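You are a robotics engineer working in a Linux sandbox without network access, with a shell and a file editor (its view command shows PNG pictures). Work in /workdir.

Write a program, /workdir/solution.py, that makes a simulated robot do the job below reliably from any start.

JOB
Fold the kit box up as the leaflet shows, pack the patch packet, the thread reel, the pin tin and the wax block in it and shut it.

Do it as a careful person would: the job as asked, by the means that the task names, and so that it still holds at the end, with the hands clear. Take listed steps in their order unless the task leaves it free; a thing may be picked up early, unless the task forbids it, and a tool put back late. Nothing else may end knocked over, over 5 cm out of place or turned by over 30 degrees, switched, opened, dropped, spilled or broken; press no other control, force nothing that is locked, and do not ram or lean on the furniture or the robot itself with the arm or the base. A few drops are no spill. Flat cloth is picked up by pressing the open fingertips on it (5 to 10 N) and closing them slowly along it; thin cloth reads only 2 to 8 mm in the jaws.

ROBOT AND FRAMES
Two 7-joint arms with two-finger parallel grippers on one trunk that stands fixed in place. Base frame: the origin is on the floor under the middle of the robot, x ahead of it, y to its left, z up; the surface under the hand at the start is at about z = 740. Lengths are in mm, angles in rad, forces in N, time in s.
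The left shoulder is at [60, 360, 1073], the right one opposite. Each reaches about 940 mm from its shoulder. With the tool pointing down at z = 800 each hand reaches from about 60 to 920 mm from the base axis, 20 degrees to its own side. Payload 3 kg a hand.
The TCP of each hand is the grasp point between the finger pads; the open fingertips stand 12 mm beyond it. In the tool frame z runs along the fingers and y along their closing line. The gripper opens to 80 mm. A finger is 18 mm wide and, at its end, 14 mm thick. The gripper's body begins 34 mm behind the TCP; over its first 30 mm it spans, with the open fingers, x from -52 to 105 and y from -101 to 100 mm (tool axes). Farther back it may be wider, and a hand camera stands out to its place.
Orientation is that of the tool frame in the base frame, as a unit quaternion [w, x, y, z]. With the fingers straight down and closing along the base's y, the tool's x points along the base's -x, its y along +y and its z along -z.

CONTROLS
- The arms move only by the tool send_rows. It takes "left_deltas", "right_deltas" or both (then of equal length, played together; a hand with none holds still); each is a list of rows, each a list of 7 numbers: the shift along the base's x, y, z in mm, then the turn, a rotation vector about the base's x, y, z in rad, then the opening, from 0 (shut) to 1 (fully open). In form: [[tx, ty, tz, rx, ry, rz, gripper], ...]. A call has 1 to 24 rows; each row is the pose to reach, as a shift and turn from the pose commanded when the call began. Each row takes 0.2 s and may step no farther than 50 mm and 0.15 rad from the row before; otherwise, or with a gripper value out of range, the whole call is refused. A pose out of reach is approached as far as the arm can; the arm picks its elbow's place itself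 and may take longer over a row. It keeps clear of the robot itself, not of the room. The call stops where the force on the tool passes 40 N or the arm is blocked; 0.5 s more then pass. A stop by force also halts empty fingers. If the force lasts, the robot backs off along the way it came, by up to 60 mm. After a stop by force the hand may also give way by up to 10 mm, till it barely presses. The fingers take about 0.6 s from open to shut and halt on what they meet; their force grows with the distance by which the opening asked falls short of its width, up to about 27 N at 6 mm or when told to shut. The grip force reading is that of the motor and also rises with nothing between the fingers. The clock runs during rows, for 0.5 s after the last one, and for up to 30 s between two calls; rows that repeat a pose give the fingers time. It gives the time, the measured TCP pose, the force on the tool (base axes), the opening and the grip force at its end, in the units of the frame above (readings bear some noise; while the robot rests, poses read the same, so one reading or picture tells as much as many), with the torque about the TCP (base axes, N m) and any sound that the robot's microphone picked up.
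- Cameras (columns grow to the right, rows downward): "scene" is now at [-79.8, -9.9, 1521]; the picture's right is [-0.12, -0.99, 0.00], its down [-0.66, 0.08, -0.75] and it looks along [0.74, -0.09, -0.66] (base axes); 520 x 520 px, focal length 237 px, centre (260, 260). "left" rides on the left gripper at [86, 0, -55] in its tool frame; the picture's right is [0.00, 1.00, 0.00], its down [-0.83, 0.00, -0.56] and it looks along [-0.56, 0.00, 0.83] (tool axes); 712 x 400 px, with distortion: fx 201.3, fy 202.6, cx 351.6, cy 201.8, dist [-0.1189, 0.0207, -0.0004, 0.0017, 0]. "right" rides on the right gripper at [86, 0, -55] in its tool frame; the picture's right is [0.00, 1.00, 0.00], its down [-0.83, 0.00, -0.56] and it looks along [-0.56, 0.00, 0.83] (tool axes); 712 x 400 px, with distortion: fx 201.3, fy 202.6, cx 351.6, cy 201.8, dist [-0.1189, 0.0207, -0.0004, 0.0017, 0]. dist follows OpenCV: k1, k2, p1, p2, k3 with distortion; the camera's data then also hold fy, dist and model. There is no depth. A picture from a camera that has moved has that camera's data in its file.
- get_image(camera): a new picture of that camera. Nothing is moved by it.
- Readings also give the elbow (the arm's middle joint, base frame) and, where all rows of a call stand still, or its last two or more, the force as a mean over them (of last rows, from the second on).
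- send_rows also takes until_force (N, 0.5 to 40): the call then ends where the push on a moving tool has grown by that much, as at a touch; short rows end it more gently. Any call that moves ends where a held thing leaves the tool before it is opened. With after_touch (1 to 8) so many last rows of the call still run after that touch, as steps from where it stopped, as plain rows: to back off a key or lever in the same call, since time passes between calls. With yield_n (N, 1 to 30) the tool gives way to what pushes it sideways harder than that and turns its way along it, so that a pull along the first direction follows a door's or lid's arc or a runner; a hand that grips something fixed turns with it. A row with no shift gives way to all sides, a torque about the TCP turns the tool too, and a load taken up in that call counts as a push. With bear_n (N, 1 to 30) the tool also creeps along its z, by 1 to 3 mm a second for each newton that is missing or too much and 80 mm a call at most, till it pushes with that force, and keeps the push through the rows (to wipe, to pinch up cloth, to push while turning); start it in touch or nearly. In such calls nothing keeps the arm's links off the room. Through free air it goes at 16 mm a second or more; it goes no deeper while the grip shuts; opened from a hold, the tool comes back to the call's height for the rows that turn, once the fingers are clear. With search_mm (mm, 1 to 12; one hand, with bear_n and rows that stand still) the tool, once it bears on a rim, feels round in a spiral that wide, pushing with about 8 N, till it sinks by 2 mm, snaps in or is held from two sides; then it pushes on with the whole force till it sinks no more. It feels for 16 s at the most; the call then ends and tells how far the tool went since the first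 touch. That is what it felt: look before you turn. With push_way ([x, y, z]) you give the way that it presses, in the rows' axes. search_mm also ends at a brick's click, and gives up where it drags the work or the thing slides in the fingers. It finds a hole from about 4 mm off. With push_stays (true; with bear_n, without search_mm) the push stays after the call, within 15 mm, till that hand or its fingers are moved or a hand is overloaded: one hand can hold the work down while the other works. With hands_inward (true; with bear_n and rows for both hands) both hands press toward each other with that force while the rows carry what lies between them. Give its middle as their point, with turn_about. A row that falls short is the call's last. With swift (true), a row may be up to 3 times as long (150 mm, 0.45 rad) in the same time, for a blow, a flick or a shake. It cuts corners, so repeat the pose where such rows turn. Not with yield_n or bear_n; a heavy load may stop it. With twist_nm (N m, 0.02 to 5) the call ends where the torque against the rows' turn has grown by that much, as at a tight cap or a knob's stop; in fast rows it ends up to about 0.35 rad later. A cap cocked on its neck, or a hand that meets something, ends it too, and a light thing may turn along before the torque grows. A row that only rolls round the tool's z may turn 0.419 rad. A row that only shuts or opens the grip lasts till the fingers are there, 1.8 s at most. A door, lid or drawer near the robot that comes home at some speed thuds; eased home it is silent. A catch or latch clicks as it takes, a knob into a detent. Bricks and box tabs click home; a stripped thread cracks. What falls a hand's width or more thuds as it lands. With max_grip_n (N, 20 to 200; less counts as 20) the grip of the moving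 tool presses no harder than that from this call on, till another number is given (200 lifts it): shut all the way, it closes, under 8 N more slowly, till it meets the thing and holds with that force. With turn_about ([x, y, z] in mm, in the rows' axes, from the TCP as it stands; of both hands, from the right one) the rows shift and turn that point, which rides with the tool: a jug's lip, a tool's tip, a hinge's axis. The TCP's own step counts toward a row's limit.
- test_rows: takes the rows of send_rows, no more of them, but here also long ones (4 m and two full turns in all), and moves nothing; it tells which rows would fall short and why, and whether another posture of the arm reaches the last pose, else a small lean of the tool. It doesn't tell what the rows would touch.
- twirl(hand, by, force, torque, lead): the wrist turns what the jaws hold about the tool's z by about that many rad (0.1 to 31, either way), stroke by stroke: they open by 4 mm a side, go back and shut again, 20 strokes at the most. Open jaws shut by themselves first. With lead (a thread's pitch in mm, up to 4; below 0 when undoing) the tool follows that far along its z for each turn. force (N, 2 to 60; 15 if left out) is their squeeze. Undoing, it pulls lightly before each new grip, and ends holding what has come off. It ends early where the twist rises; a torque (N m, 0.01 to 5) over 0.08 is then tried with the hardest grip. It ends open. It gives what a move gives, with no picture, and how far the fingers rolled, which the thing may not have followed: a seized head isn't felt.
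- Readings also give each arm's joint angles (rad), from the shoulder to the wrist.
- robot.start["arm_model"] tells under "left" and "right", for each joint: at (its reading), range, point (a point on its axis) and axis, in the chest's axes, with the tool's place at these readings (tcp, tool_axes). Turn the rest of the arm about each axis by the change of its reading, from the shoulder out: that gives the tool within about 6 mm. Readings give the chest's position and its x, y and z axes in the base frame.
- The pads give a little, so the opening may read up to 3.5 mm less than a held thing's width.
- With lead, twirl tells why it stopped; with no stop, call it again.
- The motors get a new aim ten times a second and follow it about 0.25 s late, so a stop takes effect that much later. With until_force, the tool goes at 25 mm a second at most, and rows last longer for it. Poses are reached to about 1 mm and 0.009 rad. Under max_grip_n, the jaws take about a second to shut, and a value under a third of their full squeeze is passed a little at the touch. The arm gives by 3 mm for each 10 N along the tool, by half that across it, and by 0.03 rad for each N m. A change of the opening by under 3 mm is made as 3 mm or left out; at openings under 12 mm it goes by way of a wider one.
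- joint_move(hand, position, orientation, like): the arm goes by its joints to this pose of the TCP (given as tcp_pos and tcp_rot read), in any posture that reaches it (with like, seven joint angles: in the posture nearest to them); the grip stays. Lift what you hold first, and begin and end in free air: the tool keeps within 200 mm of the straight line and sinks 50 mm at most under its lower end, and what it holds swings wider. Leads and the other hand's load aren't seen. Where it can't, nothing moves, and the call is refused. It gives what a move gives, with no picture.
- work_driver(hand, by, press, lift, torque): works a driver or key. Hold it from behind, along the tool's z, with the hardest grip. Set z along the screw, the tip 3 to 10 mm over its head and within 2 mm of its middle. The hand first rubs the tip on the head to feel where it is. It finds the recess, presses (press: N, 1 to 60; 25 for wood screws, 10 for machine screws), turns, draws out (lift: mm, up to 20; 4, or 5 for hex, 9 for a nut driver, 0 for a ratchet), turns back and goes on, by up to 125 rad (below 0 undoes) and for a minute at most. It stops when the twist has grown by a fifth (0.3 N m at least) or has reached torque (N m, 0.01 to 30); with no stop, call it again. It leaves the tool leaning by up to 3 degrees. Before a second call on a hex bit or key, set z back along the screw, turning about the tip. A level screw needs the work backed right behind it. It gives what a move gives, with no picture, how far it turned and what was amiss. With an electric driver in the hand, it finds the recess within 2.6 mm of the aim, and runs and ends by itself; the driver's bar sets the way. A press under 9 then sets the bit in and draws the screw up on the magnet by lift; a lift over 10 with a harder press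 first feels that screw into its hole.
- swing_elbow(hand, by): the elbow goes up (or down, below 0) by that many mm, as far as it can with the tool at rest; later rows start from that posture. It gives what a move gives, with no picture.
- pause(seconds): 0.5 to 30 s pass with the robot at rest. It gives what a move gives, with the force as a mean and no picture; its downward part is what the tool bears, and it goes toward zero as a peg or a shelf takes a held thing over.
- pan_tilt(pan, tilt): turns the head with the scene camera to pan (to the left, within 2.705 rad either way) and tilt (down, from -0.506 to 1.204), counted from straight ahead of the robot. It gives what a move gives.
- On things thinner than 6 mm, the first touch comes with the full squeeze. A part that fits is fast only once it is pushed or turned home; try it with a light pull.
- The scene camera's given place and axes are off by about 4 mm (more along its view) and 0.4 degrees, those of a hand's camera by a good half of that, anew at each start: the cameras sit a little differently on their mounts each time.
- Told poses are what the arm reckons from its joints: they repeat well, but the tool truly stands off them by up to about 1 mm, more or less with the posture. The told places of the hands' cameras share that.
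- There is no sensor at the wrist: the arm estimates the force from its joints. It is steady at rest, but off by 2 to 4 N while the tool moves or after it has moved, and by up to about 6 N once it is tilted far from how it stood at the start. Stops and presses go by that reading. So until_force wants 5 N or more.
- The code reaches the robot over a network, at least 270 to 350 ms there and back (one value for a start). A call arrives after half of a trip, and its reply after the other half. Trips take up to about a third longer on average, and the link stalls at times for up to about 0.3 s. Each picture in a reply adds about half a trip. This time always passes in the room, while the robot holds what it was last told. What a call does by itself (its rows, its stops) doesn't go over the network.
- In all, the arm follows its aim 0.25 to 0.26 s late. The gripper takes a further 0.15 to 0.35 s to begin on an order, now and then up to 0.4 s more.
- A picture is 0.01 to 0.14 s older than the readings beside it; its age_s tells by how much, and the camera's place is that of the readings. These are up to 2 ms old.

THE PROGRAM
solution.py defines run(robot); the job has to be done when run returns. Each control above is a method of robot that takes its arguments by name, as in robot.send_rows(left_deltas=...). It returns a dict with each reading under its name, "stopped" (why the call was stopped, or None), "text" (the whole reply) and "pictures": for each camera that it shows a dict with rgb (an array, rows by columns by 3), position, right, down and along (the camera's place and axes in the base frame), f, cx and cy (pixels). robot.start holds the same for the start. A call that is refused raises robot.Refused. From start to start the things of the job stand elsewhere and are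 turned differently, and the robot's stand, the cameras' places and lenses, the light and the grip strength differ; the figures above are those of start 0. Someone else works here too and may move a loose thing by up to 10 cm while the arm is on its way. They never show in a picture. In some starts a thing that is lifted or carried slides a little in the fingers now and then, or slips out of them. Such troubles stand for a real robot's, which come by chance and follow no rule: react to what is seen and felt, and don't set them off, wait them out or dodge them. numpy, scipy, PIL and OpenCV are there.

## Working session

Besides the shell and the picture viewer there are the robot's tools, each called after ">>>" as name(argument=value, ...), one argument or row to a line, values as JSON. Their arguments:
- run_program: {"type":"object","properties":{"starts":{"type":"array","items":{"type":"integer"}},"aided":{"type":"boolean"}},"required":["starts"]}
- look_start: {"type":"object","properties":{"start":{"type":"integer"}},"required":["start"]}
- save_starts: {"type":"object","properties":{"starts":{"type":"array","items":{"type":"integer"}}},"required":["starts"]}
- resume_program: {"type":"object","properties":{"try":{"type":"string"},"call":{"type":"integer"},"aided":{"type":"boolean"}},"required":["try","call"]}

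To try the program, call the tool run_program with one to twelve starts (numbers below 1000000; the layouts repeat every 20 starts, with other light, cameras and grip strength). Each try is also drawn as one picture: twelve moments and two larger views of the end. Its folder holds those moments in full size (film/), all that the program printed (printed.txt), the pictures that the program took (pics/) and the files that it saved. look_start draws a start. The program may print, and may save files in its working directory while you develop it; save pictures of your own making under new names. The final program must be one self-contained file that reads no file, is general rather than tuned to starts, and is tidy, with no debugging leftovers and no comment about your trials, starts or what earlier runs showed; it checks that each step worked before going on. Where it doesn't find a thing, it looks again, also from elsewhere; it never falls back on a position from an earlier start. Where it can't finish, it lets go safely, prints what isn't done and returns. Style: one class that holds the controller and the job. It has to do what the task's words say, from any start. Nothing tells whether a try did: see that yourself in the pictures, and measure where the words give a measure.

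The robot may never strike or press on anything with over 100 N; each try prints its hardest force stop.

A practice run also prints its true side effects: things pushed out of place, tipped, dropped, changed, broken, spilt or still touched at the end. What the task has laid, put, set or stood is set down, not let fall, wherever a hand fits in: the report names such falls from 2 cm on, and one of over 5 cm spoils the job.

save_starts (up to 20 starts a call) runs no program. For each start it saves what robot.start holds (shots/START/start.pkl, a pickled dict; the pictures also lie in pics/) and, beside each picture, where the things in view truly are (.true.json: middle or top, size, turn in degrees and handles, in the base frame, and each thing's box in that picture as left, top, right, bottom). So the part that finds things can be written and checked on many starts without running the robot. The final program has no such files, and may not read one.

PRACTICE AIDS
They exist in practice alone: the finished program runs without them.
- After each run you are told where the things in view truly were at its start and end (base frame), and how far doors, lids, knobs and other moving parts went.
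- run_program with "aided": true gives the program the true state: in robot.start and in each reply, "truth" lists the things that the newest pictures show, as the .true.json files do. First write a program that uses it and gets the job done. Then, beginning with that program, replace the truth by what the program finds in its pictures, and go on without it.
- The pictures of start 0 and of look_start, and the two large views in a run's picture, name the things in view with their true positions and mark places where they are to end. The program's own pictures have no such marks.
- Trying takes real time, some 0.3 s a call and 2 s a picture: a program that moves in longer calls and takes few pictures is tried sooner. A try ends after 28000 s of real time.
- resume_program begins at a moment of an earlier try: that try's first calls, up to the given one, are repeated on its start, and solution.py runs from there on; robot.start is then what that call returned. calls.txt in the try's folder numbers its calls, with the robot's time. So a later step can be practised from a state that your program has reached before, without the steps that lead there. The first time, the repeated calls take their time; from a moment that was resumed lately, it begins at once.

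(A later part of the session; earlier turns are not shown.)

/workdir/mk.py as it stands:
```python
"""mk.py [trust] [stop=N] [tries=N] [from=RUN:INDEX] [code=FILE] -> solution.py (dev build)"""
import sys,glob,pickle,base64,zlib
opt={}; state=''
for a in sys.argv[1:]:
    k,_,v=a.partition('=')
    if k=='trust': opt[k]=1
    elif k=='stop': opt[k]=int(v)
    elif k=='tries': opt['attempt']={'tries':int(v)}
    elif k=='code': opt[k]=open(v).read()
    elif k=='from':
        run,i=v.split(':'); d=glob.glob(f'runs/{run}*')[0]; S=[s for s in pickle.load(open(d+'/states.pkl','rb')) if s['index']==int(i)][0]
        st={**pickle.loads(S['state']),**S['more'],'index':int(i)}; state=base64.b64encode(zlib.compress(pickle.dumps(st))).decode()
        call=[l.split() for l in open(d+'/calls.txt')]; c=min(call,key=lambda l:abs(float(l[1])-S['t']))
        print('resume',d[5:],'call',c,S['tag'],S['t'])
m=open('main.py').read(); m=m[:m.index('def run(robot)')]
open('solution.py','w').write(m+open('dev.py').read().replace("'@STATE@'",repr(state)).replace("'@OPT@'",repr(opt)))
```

```bash
cd /workdir && wc -l main.py dev.py mk.py && sed -n 1,420p main.py
```

```text
 1401 main.py
  174 dev.py
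   16 mk.py
 1591 total
"""Fold the kit box, pack the four things in it and shut it.

Box frame: X to the box's right, Y towards its lid, Z up from the table; mm and degrees.
A place is (x, y, yaw) on the table. A hand pose is (x, y, z, azimuth of the hand's camera,
lean towards x, lean towards y, opening); with no lean the fingers point straight down.
"""
import itertools
import re

import cv2
import numpy as np
from scipy.spatial.transform import Rotation

L, R = 'left', 'right'
OTHER = {L: R, R: L}
SIGN = {L: -1, R: 1}                # side of the box
TABLE = 740.0
SHOULDER = {L: (60, 360, 1073), R: (60, -360, 1073)}
WRIST_MIDDLE = {L: -45, R: 45}      # camera azimuth at mid wrist travel, from the way to the shoulder
WRIST_BACK, WRIST_ASIDE = 207, 88   # the wrist's place from the TCP
WRIST_NEAR, WRIST_FAR, WRIST_FARTHEST, WRIST_TURN = 245, 692, 714, 150
ELBOW_OUT = (-1.45, 0.87, 1.45, 2.35, -1.08, 1.03)      # joint angles for a hand straight ahead of its shoulder
TIP, TIP_CORNER, PAD = (0, 0, 12), (-9, 0, 12), (0, 0, 6)
FINGER = 14                         # from the shut pads to a finger's back
SKIM = 0.7                          # fingertip height that just clears the table
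HOVER = 105                         # fingertip height that clears the walls
PAD_HEIGHT = 12.5                   # of the pads over a held thing's underside
CARRY, OVER_WALL = 34, 70           # heights of a held thing's underside
LIFTED = 17                         # a finger gets under a panel that stands at this angle

FRONT_STATION = (490, -135, 180)    # both arms reach the sides and the front wall here
BACK_STATION = (480, 45, 180)       # and the lid here
BENCH = (280, 1000, -480, 560)      # x and y range in which things are looked for

MID = 1.5                           # creases lie in the middle of the card
FRONT_THICKNESS = 9.2               # of the front wall, the ears and the inner wall together
WALL, SIDE_X, EAR_Y, FLOOR_Y, LID_X, LID_Y, FLAP_Y = 51, 86.5, 78.3, 81.6, 82, 132.6, 286
LID = FLAP_Y - LID_Y


def cos(degrees):
    return np.cos(np.radians(degrees))


def sin(degrees):
    return np.sin(np.radians(degrees))


def wrap(degrees):
    return (degrees + 180) % 360 - 180


def way(degrees):
    return np.array([cos(degrees), sin(degrees)])


def turn(vector):
    """Rotation matrix of a rotation vector in degrees."""
    return cv2.Rodrigues(np.radians(np.array(vector, float)))[0]


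def tool_axes(pose):
    return turn([-pose[5], pose[4], 0]) @ turn([0, 0, pose[3]]) @ np.diag([1.0, -1, -1])


def placed(points, place, height=0):
    """Points of a thing's own frame, in the base frame."""
    return np.asarray(points, float) @ turn([0, 0, place[2]]).T + (place[0], place[1], TABLE + height)


def local(points, place):
    """Points of the base frame, in a thing's own frame."""
    return (np.asarray(points, float) - (place[0], place[1], TABLE)) @ turn([0, 0, place[2]])


def between(a, b, share):
    """The place that lies so far along from place a to place b."""
    return np.array(a) + share * np.array([b[0] - a[0], b[1] - a[1], wrap(b[2] - a[2])])


def around(place, span):
    return place[0] - span, place[0] + span, place[1] - span, place[1] + span


def prism(outline, low, high):
    return np.array([(x, y, z) for z in (low, high) for x, y in outline], float)


def cuboid(x0, x1, y0, y1, z0, z1):
    return prism([(x0, y0), (x1, y0), (x1, y1), (x0, y1)], z0, z1)


def ring(radius, corners):
    return [radius * way(90 + 360 * k / corners) for k in range(corners)]


def edge_points(solid, spacing=5):
    """Points along the edges of a prism's two faces."""
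    return np.vstack([np.linspace(a, b, int(np.linalg.norm(b - a) / spacing) + 2)
                      for face in np.split(solid, 2) for a, b in zip(face, np.roll(face, 1, axis=0))])


def sample(image, pixels):
    return cv2.remap(image, pixels.astype(np.float32), None, cv2.INTER_LINEAR)


def hand_solids(opening):
    """The gripper as boxes in the tool frame: body, back block, camera, wrist and fingers."""
    solids = [cuboid(-32, 32, -100, 100, -125, -34), cuboid(-52, 0, -16, 16, -100, -45),
              cuboid(0, 105, -22, 22, -100, -49), cuboid(-60, 60, -70, 70, -300, -125)]
    for s in (1, -1):
        pad = opening / 2
        solids += [cuboid(-9, 9, s * pad, s * (pad + 14), -6, 12),
                   cuboid(-9, 9, s * (pad + 2), s * (pad + 20), -20, -6),
                   cuboid(-9, 9, s * (pad + 6), s * (pad + 26), -34, -20)]
    return solids


def box_panels():
    """Panel name: (parent, point on its crease, crease axis, outline as it lies flat)."""
    def rect(half, y0, y1):
        return [(-half, y0), (half, y0), (half, y1), (-half, y1)]

    panels = {
        'floor': (None, None, None, rect(SIDE_X, -FLOOR_Y, FLOOR_Y)),
        'front wall': ('floor', (0, -FLOOR_Y), (-1, 0), rect(87.5, -LID_Y - 1, -FLOOR_Y)),
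        'wall top': ('front wall', (0, -LID_Y), (-1, 0), rect(83, -140.3, -LID_Y)),
        'inner wall': ('wall top', (0, -139.3), (-1, 0), rect(82.5, -188.5, -139.3)),
        'back wall': ('floor', (0, FLOOR_Y), (1, 0), rect(86, FLOOR_Y, LID_Y)),
        'lid': ('back wall', (0, LID_Y), (1, 0), rect(LID_X, LID_Y, FLAP_Y)),
        'lid flap': ('lid', (0, FLAP_Y), (1, 0), [(-77, FLAP_Y), (77, FLAP_Y), (65, 328), (-65, 328)]),
    }
    side = np.array([(SIDE_X, -EAR_Y), (137.5, -EAR_Y), (137.5, EAR_Y), (SIDE_X, EAR_Y)])
    ear = np.array([(89.3, EAR_Y), (135.7, EAR_Y), (135.7, 118), (125.8, 138), (89.3, 138)])
    wing = np.array([(LID_X, 139), (93, 142), (103, 150), (113, 163), (125, 186), (125, 262.5), (LID_X, 279)])
    for name, s in SIGN.items():
        panels[name + ' side'] = ('floor', (s * SIDE_X, 0), (0, -s), side * (s, 1))
        panels[name + ' front ear'] = (name + ' side', (0, -EAR_Y), (-1, 0), ear * (s, -1))
        panels[name + ' back ear'] = (name + ' side', (0, EAR_Y), (1, 0), ear * (s, 1))
        panels[name + ' lid wing'] = ('lid', (s * LID_X, 0), (0, -s), wing * (s, 1))
    return panels


PANELS = box_panels()

# Panels that are raised by their cut edge: outward way, distance of the crease, length.
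EDGES = {'right side': (way(0), SIDE_X, 51.3), 'left side': (way(180), SIDE_X, 51.3),
         'right lid wing': (way(0), LID_X, 43), 'left lid wing': (way(180), LID_X, 43),
         'inner wall': (way(270), LID_Y, 54.9), 'lid flap': (way(90), FLAP_Y, 42)}

LABEL = [(-13.5, -22), (13.5, -22), (17.5, -12), (17.5, 12), (13.5, 22), (-13.5, 22), (-17.5, 12), (-17.5, -12)]

# looks: convex parts by colour; grips: hand azimuth in the thing's frame, width, and how far off centre it may be;
# slot: X and Y where it is lowered into the box, and the Y to which it is then slid.
THINGS = {
    'patch packet': dict(
        solid=cuboid(-62.5, 62.5, -23, 23, 0, 20), symmetry=180, slot=(-32, 2, 6),
        looks={'pale': [prism(LABEL, 4, 20)],
               'brown': [cuboid(-61, -16, -21, 21, 4, 17.5), cuboid(16, 61, -21, 21, 4, 17.5)]},
        grips=[(0, 46, 25), (180, 46, 25)]),
    'thread reel': dict(
        solid=prism(ring(20, 18), 0, 28), symmetry=20, slot=(33, 35, 56),
        looks={'pale': [prism(ring(20, 18), 26.5, 28)], 'dark': [prism(ring(2, 4), 27, 28)]},
        grips=[(a, 40, 0) for a in range(0, 360, 20)]),
    'pin tin': dict(
        solid=cuboid(-29, 29, -18, 18, 0, 19), symmetry=180, slot=(33, -18, 6),
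        looks={'red': [cuboid(-29, 29, -18, 18, 14, 19)]},
        grips=[(0, 36, 17), (180, 36, 17), (90, 58, 0), (270, 58, 0)]),
    'wax block': dict(
        solid=prism(ring(20.8, 6), 0, 18), symmetry=60, slot=(33, -47, -45),
        looks={'yellow': [prism(ring(19.5, 6), 1, 18)]},
        grips=[(a, 36, 0) for a in range(30, 360, 60)]),
}

# The leaflet leans on a stand; it is known by the three brown figures in its lowest row.
LEAFLET_STAND = np.array([(x, y, z) for y in (-212, 212) for x, z in ((0, 0), (193, 0), (135, 265), (125, 265))], float)
LEAFLET_FIGURES = [np.array([(up * sin(27), y, up * cos(27)) for y, up in figure]) for figure in (
    [(195, 60), (154, 87), (105, 66), (145, 38)],
    [(77, 58), (32, 91), (-28, 67), (-26, 50), (17, 16), (76, 42)],
    [(-93, 14), (-93, 83), (-157, 83), (-157, 14)])]


class KitBoxJob:
    """Drives both arms and does the job. A step that goes wrong raises RuntimeError."""

    def __init__(self, robot):
        self.robot = robot
        self.reply = robot.start
        self.aim = {}                               # commanded pose of each hand
        for hand in (L, R):
            self.aim[hand] = self.measured(hand)
        self.pins = {L: False, R: False}            # whether a hand pins the box
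        self.gripped = {L: None, R: None}           # what a hand has in its jaws
        self.clicks = 0                             # how many have been heard
        self.mount = {camera: np.zeros(6) for camera in (L, R, 'scene')}
        self.card_colour = {}                       # the card's colour in each camera
        self.box = None                             # place of the box
        self.fold = dict.fromkeys(PANELS, 0.0)      # angle of each crease
        self.things = {}                            # place of each thing
        self.leaflet = None                         # place of the middle of its foot
        self.bare = None                            # map of the room on the table, in mm
        self.clutter = np.zeros((0, 3))             # points on other things

    # ---- Moving ----

    def wrist_middle(self, hand, position):
        """The azimuth at which the wrist is in the middle of its travel."""
        x, y = np.subtract(SHOULDER[hand][:2], position[:2])
        return np.degrees(np.arctan2(y, x)) % 360 + WRIST_MIDDLE[hand]

    def stretch(self, hand, pose):
        """The distance from shoulder to wrist."""
        x, y, z = (pose[:3] - SHOULDER[hand]) @ tool_axes(pose)
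        return np.hypot(np.hypot(x, y) - WRIST_ASIDE, z - WRIST_BACK)

    def reaches(self, hand, pose, far=WRIST_FAR):
        return WRIST_NEAR < self.stretch(hand, pose) < far and abs(pose[3] - self.wrist_middle(hand, pose)) < WRIST_TURN

    def measured(self, hand):
        w, x, y, z = self.reply[hand + '_tcp_rot']
        axes = Rotation.from_quat([x, y, z, w]).as_matrix()
        position = np.array(self.reply[hand + '_tcp_pos'], float)
        back = -axes[:, 2]
        lean = back[:2] / max(np.hypot(*back[:2]), 1e-9) * np.degrees(np.arccos(np.clip(back[2], -1, 1)))
        camera = turn([lean[1], -lean[0], 0]) @ axes[:, 0]
        near = self.aim[hand][3] if hand in self.aim else self.wrist_middle(hand, position)
        azimuth = near + wrap(np.degrees(np.arctan2(camera[1], camera[0])) - near)
        return np.array([*position, azimuth, *lean, self.reply[hand + '_width']])

    def force(self, hand):
        return np.array(self.reply[hand + '_contact_force'], float)

    def at(self, hand, x, y, z, azimuth, opening=0, lean=(0, 0), point=TIP, place=None):
        """The pose that puts a point of the tool at x, y, z of a place's frame (by default the box's)."""
        place = self.box if place is None else place
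        position = placed((x, y, z), place)
        middle = self.wrist_middle(hand, position)
        pose = np.array([*position, middle + wrap(azimuth + place[2] - middle),
                         *(turn([0, 0, place[2]])[:2, :2] @ lean), opening])
        pose[:3] -= tool_axes(pose) @ point
        return pose

    def changed(self, pose, height=None, rise=0, opening=None):
        pose = pose.copy()
        pose[2] = (pose[2] if height is None else TABLE + TIP[2] + height) + rise
        pose[6] = pose[6] if opening is None else opening
        return pose

    def move(self, ways, step=40, turn_step=7.4, **options):
        """Take the hands through their lists of poses together."""
        rows = {}
        for hand, poses in ways.items():
            rows[hand], a = [], self.aim[hand]
            for b in poses:
                d = b - a
                size = max(np.linalg.norm(d[:3]) / step, (abs(d[3]) + np.hypot(d[4], d[5])) / turn_step)
                rows[hand] += list(np.linspace(a, b, max(1, int(np.ceil(size - 1e-6))) + 1)[1:])
                a = b
        count, done = max(map(len, rows.values())), 0
        rows = {hand: (poses + [poses[-1]] * count)[:count] for hand, poses in rows.items()}
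        while done < count:
            aims = dict(self.aim)
            self.send({hand: poses[done:done + 24] for hand, poses in rows.items()}, options)
            self.clicks += (self.reply.get('heard') or '').count('click')
            stop = self.reply['stopped']
            if not stop:
                done += 24
                continue
            self.aim = {hand: np.array([*self.measured(hand)[:6], self.aim[hand][6]]) for hand in (L, R)}
            if 'held thing left' in stop and not any(self.gripped.values()):
                # Card that slides on between the fingers is no mishap.
                done += min(int(re.search(r'row (\d+)', stop)[1]), count - done - 1)
                rows = {hand: rows.get(hand, [aims[hand]] * count) for hand in (L, R)}
            elif 'until_force' in options and 'held thing left' not in stop:
                break
            else:
                raise RuntimeError(stop)

    def send(self, rows, options):
        call = {}
        for hand, poses in rows.items():
            a = self.aim[hand]
            call[hand + '_deltas'] = [
                [*map(float, b[:3] - a[:3]),
                 *map(float, Rotation.from_matrix(tool_axes(b) @ tool_axes(a).T).as_rotvec()),
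                 float(np.clip(b[6] / 80, 0, 1))] for b in poses]
        self.reply = self.robot.send_rows(**call, **options)
        self.aim.update({hand: poses[-1].copy() for hand, poses in rows.items()})

    def fly(self, hand, poses, step=40):
        """Move through free air, and make up for it if the arm ends off its aim."""
        self.move({hand: poses}, step)
        for _ in range(2):
            now = self.measured(hand)
            if np.abs(now - poses[-1])[:6].max() < 1.6:
                return
            self.aim[hand][:6] = now[:6]
            self.move({hand: poses[-1:]}, 20)
        if np.abs(self.measured(hand) - poses[-1])[:6].max() > 6:
            self.aim[hand][:6] = self.measured(hand)[:6]
            raise RuntimeError(f'the {hand} hand falls short of its aim')

    def rise(self, hand, height=HOVER):
        if self.pins[hand]:
            self.pins[hand] = False
            self.move({hand: [self.changed(self.aim[hand], rise=14)]}, 4)
        if self.aim[hand][2] < TABLE + height:
            self.move({hand: [self.changed(self.aim[hand], height)]})

    def travel(self, hand, *poses):
        """Leave the work upwards and go through these poses."""
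        self.rise(hand)
        self.fly(hand, list(poses))

    def aside(self, hand, pose):
        """The pose, shifted to the hand's own side."""
        pose = self.changed(pose, 150)
        pose[1] = np.clip(pose[1] + np.sign(SHOULDER[hand][1]) * 180, -470, 470)
        pose[0] = np.clip(pose[0], 460, 520)
        return pose

    def elbow_out(self, hand):
        """How far the elbow is swung from the top to the arm's own side, in degrees."""
        x, y, _ = self.aim[hand][:3] - SHOULDER[hand]
        elbow = np.subtract(self.reply[hand + '_elbow'], SHOULDER[hand])
        out = np.sign(SHOULDER[hand][1]) * (x * elbow[1] - y * elbow[0]) / np.hypot(x, y)
        return np.degrees(np.arctan2(out, elbow[2]))

    def set_elbow_out(self, hand, pose):
        """Go to a pose by the joints, into the posture with the elbow out."""
        x, y, _ = pose[:3] - SHOULDER[hand]
        side = np.sign(SHOULDER[hand][1])
        like = [*ELBOW_OUT, float(side * np.radians(pose[3] - self.wrist_middle(hand, pose)))]
        like[0] -= float(side * np.arctan2(y, x))
        orientation = np.roll(Rotation.from_matrix(tool_axes(pose)).as_quat(), 1)
        self.reply = self.robot.joint_move(hand=hand, position=pose[:3].tolist(),
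                                           orientation=orientation.tolist(), like=like)
        self.aim[hand] = np.array([*pose[:6], self.aim[hand][6]])

    def stand_by(self, hand, pose):
        """Wait beside a pose with the elbow out, which keeps the two wrists apart."""
        self.travel(hand, self.aside(hand, pose))
        if self.elbow_out(hand) < 35:
            self.set_elbow_out(hand, self.aim[hand])

    def resting(self, hand):
        return self.at(hand, 0, 0, 240, 0, 80, place=(450, np.sign(SHOULDER[hand][1]) * 430, 180))

    def rest(self, hand):
        """Put a hand at its own side, out of the other's way and the head camera's view."""
        pose = self.resting(hand)
        if np.abs(pose - self.aim[hand]).max() > 1:
            self.travel(hand, *([self.aside(hand, self.aim[hand])] if self.aim[hand][2] < pose[2] - 50 else []), pose)

    def set_jaws(self, hand, opening, **options):
        """Open or shut the jaws and wait till they stand still; returns their width."""
        width = np.inf
        for _ in range(4):
            self.move({hand: [self.changed(self.aim[hand], opening=opening)] * 2}, **options)
            before, width = width, self.reply[hand + '_width']
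            if abs(width - opening) < 1.5 or abs(width - before) < 0.7:
                break
        return width

    def pin(self, hand, x, y, azimuth, opening=0, lean=(0, 0), z=3, force=23):
        """Pin the box to the table with the fingertips."""
        def over(height):
            return self.at(hand, x, y, z + height, azimuth, opening, lean)

        self.stand_by(hand, over(0))
        self.fly(hand, [over(max(55, HOVER - z))])
        self.move({hand: [over(9)]}, 25)
        idle = self.force(hand)[2]
        self.pins[hand] = True
        trial = force / 4
        self.move({hand: [over(height) for height in (6, 4, 2.8, 2, 1.4, 0.8, 0.2, -0.4, -1)]
                   + [over(-trial * share) for share in (0.33, 0.5, 0.75, 1)]})
        depth = np.clip(trial * force / max(self.force(hand)[2] - idle, 1), 3, 12)
        self.move({hand: [over(-depth)]}, 2)
        if self.force(hand)[2] - idle < force / 3:
            raise RuntimeError(f'the {hand} hand does not bear on the box')

    def set_up(self, hand, spot, *pin):
        """Bring a hand over its spot (x, y, azimuth), pin the box with the other and look at it."""
        other = OTHER[hand]
        for _ in range(3):
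            self.rise(hand)
            self.travel(other, self.aside(other, self.aim[other]))
            over = self.at(hand, *spot[:2], 130, spot[2])
            self.travel(hand, over)
            if self.elbow_out(hand) < 22:
                self.stand_by(hand, over)
                self.fly(hand, [over])
            before = self.box
            self.look(hand)
            if np.abs(self.box - before).max() < 15:
                before = self.box
                self.pin(other, *pin)
                view = self.look(hand)
                if np.abs(self.box - before).max() < 8:
                    return view
        raise RuntimeError('the box does not lie still')

    # ---- Seeing ----

    def picture(self, camera):
        return self.robot.get_image(camera=camera)['pictures'][camera]

    def view(self, camera):
        """A new picture, undistorted, as maps of how well each pixel fits each colour (1 at best)."""
        picture = self.picture(camera)
        focal, size = (355, (780, 780)) if camera == 'scene' else (300, (1100, 620))
        given = np.array([[picture['f'], 0, picture['cx'] - 0.5],
                          [0, picture.get('fy', picture['f']), picture['cy'] - 0.5], [0, 0, 1]])
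        lens = np.array([[focal, 0, size[0] / 2], [0, focal, size[1] / 2], [0, 0, 1]])
        maps = cv2.initUndistortRectifyMap(given, np.array(picture.get('dist', np.zeros(5)), float), None,
                                           lens, size, cv2.CV_32FC1)
        rgb = cv2.GaussianBlur(np.asarray(picture['rgb'], np.float32), (0, 0), 0.6)
        rgb = cv2.remap(rgb, *maps, cv2.INTER_LINEAR, borderValue=(-1e6,) * 3)
        view = self.mounted(dict(lens=lens, seen=(rgb[..., 0] >= 0).astype(np.uint8), told=(
```

```bash
cd /workdir && sed -n 420,900p main.py
```

```text
        view = self.mounted(dict(lens=lens, seen=(rgb[..., 0] >= 0).astype(np.uint8), told=(
            np.array(picture['position']), np.array([picture['right'], picture['down'], picture['along']]))),
            self.mount[camera])
        view['seen'] &= 1 - self.outline(view, self.hands_in_view(camera), grow=4)
        r, g, b = np.log(np.maximum(rgb, 0) + 4).transpose(2, 0, 1)
        colour = np.dstack([r - g, g - b, g])
        if camera not in self.card_colour:
            self.card_colour[camera] = self.card_sample(view, colour)
        red, yellow, light = (colour - self.card_colour[camera].astype(np.float32)).transpose(2, 0, 1)
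        table = np.minimum(1.7 - np.hypot(red + 0.12, yellow + 0.125) / 0.035, (light + 0.4) / 0.2)
        mat = np.minimum(1.7 - np.hypot(red + 0.235, yellow + 0.335) / 0.05, (0.2 - light) / 0.1)
        fits = {'card': (red + yellow + 0.12) / 0.1,
                'brown': np.minimum((red + 0.01) / 0.08, (0.25 - np.abs(yellow - red + 0.1)) / 0.08),
                'red': np.minimum((red - yellow - 0.35) / 0.25, (red - 0.1) / 0.1),
                'yellow': np.minimum((yellow - 0.27) / 0.2, (yellow - red - 0.15) / 0.15),
                'pale': np.minimum((-0.17 - yellow) / 0.05, (red + yellow + light / 4 + 0.43) / 0.1),
                'dark': (cv2.medianBlur(light, 5) + cv2.GaussianBlur(light, (0, 0), 6) - 2 * light - 0.3) / 0.3,
                'cloth': (-0.42 - red) / 0.1,
                'bare': np.maximum(table, mat)}
        view.update({name: np.clip(fit, -4, 1) * view['seen'] for name, fit in fits.items()}, light=light)
        return view

    def mounted(self, view, error):
        """The view from a camera that sits off its told place by this shift and turn."""
        position, axes = view['told']
        return {**view, 'position': position + error[:3] @ axes, 'matrix': view['lens'] @ turn(error[3:]) @ axes}

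    def hands_in_view(self, camera):
        solids = []
        for hand in (L, R):
            pose = self.measured(hand)
            parts = hand_solids(pose[6])
            if hand == camera:
                parts = [cuboid(-22, 22, -98, 98, -60, -34)] + parts[4:]
            solids += [edge_points(part, 12) @ tool_axes(pose).T + pose[:3] for part in parts]
        return solids

    def card_sample(self, view, colour):
        """The card's colour: read off the box, or before that is found, judged from the table's."""
        if self.box is None:
            table = self.outline(view, [placed(cuboid(350, 900, -400, 300, 0, 0), (0, 0, 0))])
            samples = colour[table & view['seen'] > 0]
            warmth = samples[:, 0] + samples[:, 1]
            low, high = np.percentile(warmth, (5, 95))
            return np.median(samples[np.abs(warmth - 0.58 * high - 0.42 * low) < 0.08], axis=0) + (0.12, 0.125, -0.22)
        card = self.outline(view, self.box_solids()) & view['seen'] > 0
        if card.sum() < 500:
            raise RuntimeError('the box is not in view')
        return np.median(colour[card], axis=0)

    def project(self, view, points):
        """Pixels of base frame points, and whether they lie in front of the camera."""
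        points = (points - view['position']) @ view['matrix'].T
        return points[..., :2] / np.maximum(points[..., 2:], 8), points[..., 2] > 8

    def outline(self, view, solids, grow=0):
        """Mask of the pixels that these convex solids cover."""
        mask = np.zeros(view['seen'].shape, np.uint8)
        for solid in solids:
            pixels, ahead = self.project(view, solid)
            if ahead.sum() > 2:
                cv2.fillConvexPoly(mask, cv2.convexHull(np.round(16 * pixels[ahead]).astype(np.int32)), 1, shift=4)
        return cv2.dilate(mask, np.ones((2 * grow + 1,) * 2, np.uint8)) if grow else mask

    def rim(self, view, solids, outer=True):
        """Points on the rims of convex solids, as blends of their corners, with normals in the picture."""
        corners = np.vstack(solids)
        pixels, ahead = self.project(view, corners)
        blends, normals, first = [np.zeros((0, len(corners)))], [np.zeros((0, 2))], 0
        for solid in solids:
            own = np.arange(first, first + len(solid))
            first += len(solid)
            if not ahead[own].all():
                continue
            hull = own[cv2.convexHull(pixels[own].astype(np.float32), returnPoints=False)[:, 0]]
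            for a, b in zip(hull, np.roll(hull, -1)):
                count, (du, dv) = int(np.linalg.norm(corners[a] - corners[b]) / 3.4), pixels[b] - pixels[a]
                if count and np.hypot(du, dv) > 2:
                    blend = np.zeros((count, len(corners)))
                    blend[:, a] = (np.arange(count) + 0.5) / count
                    blend[:, b] = 1 - blend[:, a]
                    blends.append(blend)
                    normals.append(np.tile(np.array([dv, -du]) / np.hypot(du, dv), (count, 1)))
        blends, normals = np.vstack(blends), np.vstack(normals)
        if not len(blends):
            return blends, normals
        across = self.project(view, blends @ corners)[0][:, None] + normals[:, None] * [[-5], [0], [2.5], [5]]
        keep = sample(view['seen'], across).min(axis=1) > 0
        if outer:
            keep &= sample(self.outline(view, solids), across[:, 2:]).max(axis=1) == 0
        return blends[keep], normals[keep]

    def edges(self, image, pixels, normals, reach):
        """For each pixel, how far along its normal the image drops most, and by how much."""
        offsets = np.arange(-reach - 2, reach + 2.1, 0.5)
        lines = pixels[:, None] + normals[:, None] * offsets[:, None]
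        profile = sum(sample(image, lines + k * normals[:, None, ::-1] * (1, -1)) for k in (-1.5, 0, 1.5)) / 3
        drop, offsets = profile[:, :-6] - profile[:, 6:], offsets[3:-3]
        best = np.clip((np.minimum(drop, 2 + drop / 10) * (1 - 0.4 * (offsets / reach) ** 2)).argmax(axis=1),
                       1, len(offsets) - 2)
        a, b, c = (drop[np.arange(len(best)), best + k] for k in (-1, 0, 1))
        return offsets[best] + np.clip((a - c) / np.minimum(a - 2 * b + c, -1e-6), -2, 2) / 4, b

    def fit(self, model, values, spread, reach=14):
        """Adjust values till the model's rims lie on edges. The model gives (view, colour, solids) triples.

        Returns the values and the share of the rims that has an edge under it.
        """
        first = np.array(values, float)
        values, share = first.copy(), 0.0
        for reach in np.geomspace(reach, 3, 7):
            rows, misses, hits = [np.diag(1 / np.array(spread, float))], [(first - values) / spread], []
            nudged = [model(values + step) for step in 0.05 * np.eye(len(values))]
            for k, (view, colour, solids) in enumerate(model(values)):
                blends, normals = self.rim(view, solids)
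                if not len(blends):
                    continue
                points = blends @ np.vstack(solids)
                pixels = self.project(view, points)[0]
                zoom = np.maximum(1, 230 / np.linalg.norm(points - view['position'], axis=1, keepdims=True))
                offsets, drops = self.edges(view[colour], pixels, normals * zoom, reach)
                slopes = [((self.project(parts[k][0], blends @ np.vstack(parts[k][2]))[0] - pixels)
                           * normals / zoom).sum(1) for parts in nudged]
                weights = 0.5 * np.clip(drops, 0, 1) / np.sqrt(1 + (3 * offsets / reach) ** 2)
                rows.append(np.array(slopes).T / 0.05 * weights[:, None])
                misses.append(offsets * weights)
                hits += list((np.abs(offsets) < 2) & (drops > 0.5))
            values += np.linalg.lstsq(np.vstack(rows), np.concatenate(misses), rcond=None)[0]
            share = np.sum(hits) / max(len(hits), 16)
        return values, share

    def best_cover(self, view, solids, place, span):
        """The place, within this span of the given one, where the solids cover most card."""
        card = np.maximum(view['card'], -1)

        def cover(place):
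            mask = self.outline(view, [placed(solid, place) for solid in solids])
            return cv2.mean(card, mask)[0] * cv2.countNonZero(mask)

        for steps in ((30, 30, 10), (10, 10, 3)):
            x, y, yaw = (step * np.arange(-(half // step), half // step + 1) for half, step in zip(span, steps))
            place = max(place + np.array(np.meshgrid(x, y, yaw)).reshape(3, -1).T, key=cover)
            span = (20, 20, 6)
        return place

    def top_view(self, view, colour, area, height, cell):
        """A colour's map over the area (x0, x1, y0, y1) at this height; rows go along y."""
        x, y = np.meshgrid(np.arange(*area[:2], cell), np.arange(*area[2:], cell))
        pixels, ahead = self.project(view, np.dstack([x, y, np.full(x.shape, TABLE + height)]))
        return np.maximum(sample(view[colour], pixels), -1) * ahead

    def search(self, view, looks, area, yaws, cell):
        """The place in the area where a thing's top matches best, and how well (1 at best)."""
        corners = np.vstack(sum(looks.values(), []))
        maps = {colour: self.top_view(view, colour, area, corners[:, 2].max(), cell) for colour in looks}
        rim = round(10 / cell)
        half = int(np.hypot(corners[:, 0], corners[:, 1]).max() / cell) + rim + 1
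        best = (None, -9)
        for yaw in yaws:
            matches = []
            for colour, solids in looks.items():
                inner = np.zeros((2 * half + 1,) * 2, np.uint8)
                for solid in solids:
                    pixels = np.round(placed(solid, (0, 0, yaw))[:, :2] / cell + half).astype(np.int32)
                    cv2.fillConvexPoly(inner, cv2.convexHull(pixels), 1)
                outer = cv2.dilate(inner, np.ones((2 * rim + 1,) * 2, np.uint8)) - inner
                matches.append(cv2.filter2D(maps[colour], -1, (inner / inner.sum() - outer / outer.sum()) / 2,
                                            borderType=cv2.BORDER_CONSTANT))
            match = (np.min(matches, axis=0) + np.mean(matches, axis=0)) / 2
            row, column = np.unravel_index(match.argmax(), match.shape)
            if match.max() > best[1]:
                best = (np.array([area[0] + column * cell, area[2] + row * cell, yaw], float), match.max())
        return best

    # ---- Seeing the box ----

    def panels(self, **angles):
        """The panels in the box frame, folded as far as is known."""
        fold = {**self.fold, **angles}
        frames, solids = {}, []
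        for name, (parent, point, axis, outline) in PANELS.items():
            rotation, shift = frames.get(parent, (np.eye(3), np.array([0, 0, MID])))
            if parent:
                bend, point = turn(np.array([*axis, 0]) * fold[name]), np.array([*point, 0])
                rotation, shift = rotation @ bend, shift + rotation @ (point - bend @ point)
            frames[name] = rotation, shift
            solids.append(prism(outline, -1.2, 1.2) @ rotation.T + shift)
        return solids

    def box_solids(self, place=None, **angles):
        return [placed(panel, self.box if place is None else place) for panel in self.panels(**angles)]

    def fit_box(self, view, place, reach=20):
        """Fit the box's place to the picture; tells whether it fits well."""
        panels = self.panels()
        place, share = self.fit(lambda place: [(view, 'card', [placed(panel, place) for panel in panels])],
                                place, (10, 10, 4), reach)
        if share > 0.55:
            self.box = place
        return share > 0.55

    def find_box_in(self, view):
        """Find the box anew; if it is not where it was, search round about."""
        if not self.fit_box(view, self.box):
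            if not self.fit_box(view, self.best_cover(view, self.panels(), self.box, (120, 120, 30))):
                raise RuntimeError('the box is not seen clearly')
        return view

    def look(self, camera):
        return self.find_box_in(self.view(camera))

    def angle(self, view, panel, low, high):
        """The angle within these bounds at which the panel's edges show best."""
        still = self.box_solids(**{panel: low - 1})

        def showing(angle):
            total = 0.0
            for solid, before in zip(self.box_solids(**{panel: angle}), still):
                blends, normals = self.rim(view, [solid], outer=False) if np.any(solid != before) else ([], [])
                if len(blends):
                    across = self.project(view, blends @ solid)[0][:, None] + normals[:, None] * [[-1.5], [1.5]]
                    card = np.clip(-np.diff(sample(view['card'], across))[:, 0], 0, 1)
                    light = np.clip(np.diff(sample(view['light'], across))[:, 0] / 0.2, -1, 1)
                    edge = np.unique(normals, axis=0, return_inverse=True)[1].ravel()
                    total += card.sum() + np.abs(np.bincount(edge, light)).sum()
            return total

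        best = max(np.arange(low, high + 1, 2.0), key=showing)
        self.fold[panel] = max(best + np.arange(-1.5, 2, 0.5), key=showing)
        return self.fold[panel]

    def check(self, camera, panel, expected, scan, good):
        """Look whether a panel has come to stand at a good angle."""
        self.fold[panel] = expected
        view = self.view(camera)
        self.fit_box(view, self.box)
        angle = self.angle(view, panel, *scan)
        if not good[0] <= angle <= good[1]:
            raise RuntimeError(f'the {panel} stands at {angle:.0f} degrees')

    def find_box(self):
        """Find the flat box with the head's camera."""
        for hand in (L, R):
            self.rest(hand)
        self.box = None
        self.card_colour.clear()
        view = self.view('scene')
        place, _ = self.search(view, {'card': self.panels()}, (200, 1000, -640, 400), range(0, 360, 4), 6)
        if not self.fit_box(view, place, 8):
            self.robot.pan_tilt(pan=float(np.arctan2(place[1], place[0])), tilt=0.9)
            raise RuntimeError('the box is not seen')

    def calibrate(self, hand):
        """Find how a hand's camera sits on its mount, from views of the box from three sides."""
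        self.rest(OTHER[hand])
        shoulder = np.array(SHOULDER[hand][:2])
        reach = self.box[:2] - shoulder
        spot = shoulder + reach * min(1, 660 / np.linalg.norm(reach))
        views = []
        for azimuth in self.wrist_middle(hand, spot) + np.sign(WRIST_MIDDLE[hand]) * np.array([-90, 0, 90]):
            self.travel(hand, self.at(hand, 0, 0, 150, azimuth, place=(*spot, 0)))
            views.append(self.view(hand))
        panels = self.panels()

        def model(values):
            solids = [placed(panel, values[6:]) for panel in panels]
            return [(self.mounted(view, values[:6]), 'card', solids) for view in views]

        values, share = self.fit(model, [*self.mount[hand], *self.box], (4, 4, 4, 0.4, 0.4, 0.4, 20, 20, 5), 24)
        if share < 0.68:
            self.find_box()
            raise RuntimeError('the views of the box do not agree')
        self.mount[hand], self.box = values[:6], values[6:]

    # ---- Seeing the things ----

    def without(self, view, solids, colours, value=-1):
        """The view with these solids painted over in the colours' maps."""
        hidden = self.outline(view, solids, grow=2) > 0
        return {**view, **{colour: np.where(hidden, np.float32(value), view[colour]) for colour in colours}}

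    def leaflet_solids(self):
        return [] if self.leaflet is None else [placed(LEAFLET_STAND, self.leaflet)]

    def find_leaflet(self, views):
        views = [self.without(view, self.box_solids(), ['card'], 0) for view in views]
        place = self.best_cover(views[-1], LEAFLET_FIGURES, np.array([820, -200, 0]), (120, 270, 0))
        place, share = self.fit(lambda place: [(view, 'card', [placed(figure, place) for figure in LEAFLET_FIGURES])
                                               for view in views], place, (10, 10, 2), 9)
        self.leaflet = place if share > 0.35 else None

    def fit_thing(self, view, name, place, height=0):
        looks = THINGS[name]['looks']
        return self.fit(lambda place: [(view, colour, [placed(solid, place, height) for solid in solids])
                                       for colour, solids in looks.items()], place, (8, 8, 15), 9)

    def seat(self, view, name, grip):
        """How far towards the camera a thing seems to sit in the upright left hand's jaws."""
        pose = self.measured(L)
        pad = pose[:3] + tool_axes(pose) @ PAD

        def model(values):
            place = (*(pad[:2] + values[0] * way(pose[3])), pose[3] - grip[0])
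            return [(view, colour, [placed(solid, place, pad[2] - TABLE - PAD_HEIGHT + values[1]) for solid in solids])
                    for colour, solids in THINGS[name]['looks'].items()]

        return self.fit(model, (0, 0), (12, 5), 24)[0][0]

    def find_thing(self, views, name, area):
        """Look for a thing within the area; notes its place and tells whether it was seen."""
        thing = THINGS[name]
        others = [placed(THINGS[other]['solid'], place) for other, place in self.things.items()
                  if other != name and THINGS[other]['looks'].keys() & thing['looks'].keys()]
        found = []
        for view in views:
            view = self.without(view, others + self.leaflet_solids(), thing['looks'])
            found.append((*self.search(view, thing['looks'], area, range(0, thing['symmetry'], 12), 3), view))
        place, match, view = max(found, key=lambda result: result[1])
        height = 2 * MID if self.in_box(place) else 0
        place, share = max((self.fit_thing(view, name, place + (0, 0, yaw), height) for yaw in (0, -20, 20)),
                           key=lambda result: result[1])
        seen = match > 0.36 and share > 0.4
        if seen:
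            self.things[name] = place
        return seen

    def in_box(self, place):
        return bool(np.all(np.abs(local((*place[:2], 0), self.box)[:2]) < (73, 64)))

    def survey(self, names):
        """Find the leaflet, the room on the table and these things with the left hand's camera."""
        self.rest(R)
        views, missing = [], list(names)
        for name in names:
            self.things.pop(name, None)
        for place in ((470, 170, 180), (640, 170, 180), (560, -20, 160), (560, 330, 200), (560, 120, 90)):
            self.rise(L, 160)
            self.fly(L, [self.at(L, 0, 0, 290, 0, place=place)])
            views.append(self.view(L) if views or not self.fold['back wall'] else self.look(L))
            if len(views) >= 2:
                if self.leaflet is None:
                    self.find_leaflet(views)
                self.map_table(views)
                missing = [name for name in missing if not self.find_thing(views, name, BENCH)]
                if not missing:
                    return
        raise RuntimeError(f'the {missing[0]} is not seen')

    def map_table(self, views):
        """Note where the table is bare and where cloth lies on it."""
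        bare, cloth = (np.max([cv2.medianBlur(self.top_view(view, colour, BENCH, height, 5), 5) for view in views], 0)
                       for colour, height in (('bare', 0), ('cloth', 30)))
        bare = cv2.morphologyEx((bare > 0).astype(np.uint8), cv2.MORPH_CLOSE, np.ones((15, 15), np.uint8))
        self.bare = 5 * cv2.distanceTransform(np.pad(bare[1:-1, 1:-1], 1), cv2.DIST_L2, 3)
        rows, columns = np.nonzero(cv2.morphologyEx((cloth > 0).astype(np.uint8), cv2.MORPH_OPEN,
                                                    np.ones((8, 8), np.uint8))[::2, ::2])
        self.clutter = np.array([(BENCH[0] + 10 * x, BENCH[2] + 10 * y, TABLE + z)
                                 for y, x in zip(rows, columns) for z in (20, 60)]).reshape(-1, 3)

    # ---- Handling the things ----

    def obstacles(self, name, things):
        """Points on all that the hand must keep off when it handles this thing."""
        solids = self.box_solids() + [placed(THINGS[other]['solid'], place)
                                      for other, place in things.items() if other != name]
        points = [edge_points(solid) for solid in solids] + [self.clutter]
        for wedge in self.leaflet_solids():
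            points += [edge_points(wedge, 8), np.linspace(np.linspace(wedge[0], wedge[3], 25),
                                                          np.linspace(wedge[4], wedge[7], 25), 30).reshape(-1, 3)]
        points = np.vstack(points)
        return points[points[:, 2] > TABLE + 4.5]

    def clearance(self, pose, points):
        """How near the gripper at this pose comes to the points; 25 counts as far."""
        points = (points[np.linalg.norm(points[:, :2] - pose[:2], axis=1) < 260] - pose[:3]) @ tool_axes(pose)
        gaps = [np.linalg.norm(np.maximum(np.maximum(solid.min(0) - points, points - solid.max(0)), 0), axis=1)
                for solid in hand_solids(pose[6])]
        return np.min(gaps, initial=25)

    def gripping(self, place, grip, height=0, opening=None):
        """The left hand's pose for a grip (azimuth, width, lean, play, shift) on a thing at this place."""
        azimuth, width, lean, play, shift = grip
        return self.at(L, *shift * way(azimuth), PAD_HEIGHT + height, azimuth,
                       width + 2 * play if opening is None else opening, lean * way(azimuth), PAD, place)

    def choose_grip(self, name, upright, things=None):
        """The best grip on a thing, or None. An upright one, across its narrow way, fits into the box."""
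        things = things or self.things
        place, points, grips = things[name], self.obstacles(name, things), THINGS[name]['grips']
        best = (-np.inf, None)
        for (azimuth, width, off), lean, play, side in itertools.product(
                grips, (0,) if upright else (0, -15, 15, -28, 28, -38, -46), (9, 4), (0, 1)):
            grip = (azimuth, width, lean, play, side * off * int(np.sign(lean)))
            pose = self.gripping(place, grip)
            if ((side and not grip[4]) or (upright and width > grips[0][1])
                    or not self.reaches(L, pose, WRIST_FAR + 8 if upright else WRIST_FARTHEST)):
                continue
            room = self.clearance(pose, points)
            merit = (room + play - abs(lean) / 4 - 3 * side - width / 10 - max(0, self.stretch(L, pose) - WRIST_FAR)
                     - abs(pose[3] - self.wrist_middle(L, pose)) / 40)
            if room > (4 if upright else 2) and merit > best[0]:
                best = (merit, grip)
        return best[1]

    def pick(self, name, upright):
        """Take a thing with the left hand and lift it a little; returns the grip and the seat in it."""
        for _ in range(4):
            before = self.things[name]
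            grip = self.choose_grip(name, upright)
            if grip is None:
                raise RuntimeError(f'the hand finds no room at the {name}')
            self.rise(L, 130)
            over = self.gripping(before, grip, 85)
            self.fly(L, [self.changed(over, rise=max(0, self.aim[L][2] - over[2]) / 2), over])
            if not self.find_thing([self.view(L)], name, around(before, 190)):
                self.survey([name])
            place = self.things[name]
            symmetry = THINGS[name]['symmetry']
            place[2] = before[2] + (place[2] - before[2] + symmetry / 2) % symmetry - symmetry / 2
            if np.abs(place - before).max() > 12:
                continue
            self.fly(L, [self.gripping(place, grip, 40 if self.in_box(place) else 28)], 25)
            near, share = self.fit_thing(self.view(L), name, place)
            if share > 0.4 and np.abs(near - place)[:2].max() < 5:
                break
        else:
            raise RuntimeError(f'the {name} does not lie still')
        floor = 2 * MID if self.in_box(place) else 0
        self.move({L: [self.gripping(place, grip, floor)]}, 5, until_force=10)
        if self.reply['stopped']:
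            raise RuntimeError(f'the fingers meet something at the {name}')
        self.gripped[L] = name
        self.set_jaws(L, 0, max_grip_n=20)
        self.check_grip(grip)
        seat = self.seat(self.view(L), name, grip) if upright else None
        self.move({L: [self.gripping(place, grip, OVER_WALL if floor else CARRY, 0)]}, 12)
        self.check_grip(grip)
        return grip, seat

    def check_grip(self, grip):
        if not -6 < self.reply['left_width'] - grip[1] < 4:
            raise RuntimeError(f'the {self.gripped[L]} is not in the fingers')

    def lower(self, place, grip, floor=0):
        """Lower the held thing till it stands; returns how far above the floor that is."""
        self.check_grip(grip)
        self.move({L: [self.gripping(place, grip, floor + 1, 0)]}, 4, until_force=8)
        self.check_grip(grip)
        return self.aim[L][2] - self.gripping(place, grip, floor)[2]

    def release(self, place, grip):
        self.things[self.gripped[L]] = np.array(place, float)
        self.move({L: [self.changed(self.aim[L], rise=-1.5)]})
        self.set_jaws(L, grip[1] + 6)
        self.gripped[L] = None
        self.move({L: [self.changed(self.aim[L], rise=55)]}, 12)

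    def carry(self, name, grip, place):
        """Carry the held thing to over a place; it stays low unless something tall is on the way."""
        points = self.obstacles(name, self.things)
        tall = points[points[:, 2] > TABLE + CARRY - 5, :2]
        path = np.linspace(self.things[name][:2], place[:2], 30)
        radius = max(np.hypot(*THINGS[name]['solid'][:, :2].T).max(), grip[1] / 2 + 26)
        free = np.linalg.norm(tall[:, None] - path, axis=2).min(initial=np.inf) > radius + 12
        self.move({L: [self.gripping(there, grip, CARRY if free else OVER_WALL, 0)
                       for there in (self.things[name], place)]}, 25, 5)
        self.check_grip(grip)

    def in_the_way(self, points, margin=14):
        """Whether any of these points lies where the box or the fingers at work on it will go."""
        blank = (-138, 138, -191, 328)
        zones = [(between(self.box, FRONT_STATION, share), blank) for share in np.linspace(0, 1, 14)]
        zones += [(self.box, (0, 185, -65, 65)), (FRONT_STATION, (-195, 195, -150, 65)),
                  (FRONT_STATION, (-5, 40, -285, 0)), (BACK_STATION, (-130, 130, -130, 390))]
        for place, (x0, x1, y0, y1) in zones:
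            x, y, _ = local(points, place).T
            if np.any((x > x0 - margin) & (x < x1 + margin) & (y > y0 - margin) & (y < y1 + margin)):
                return True
        return False

    def parking(self, name, grip):
```

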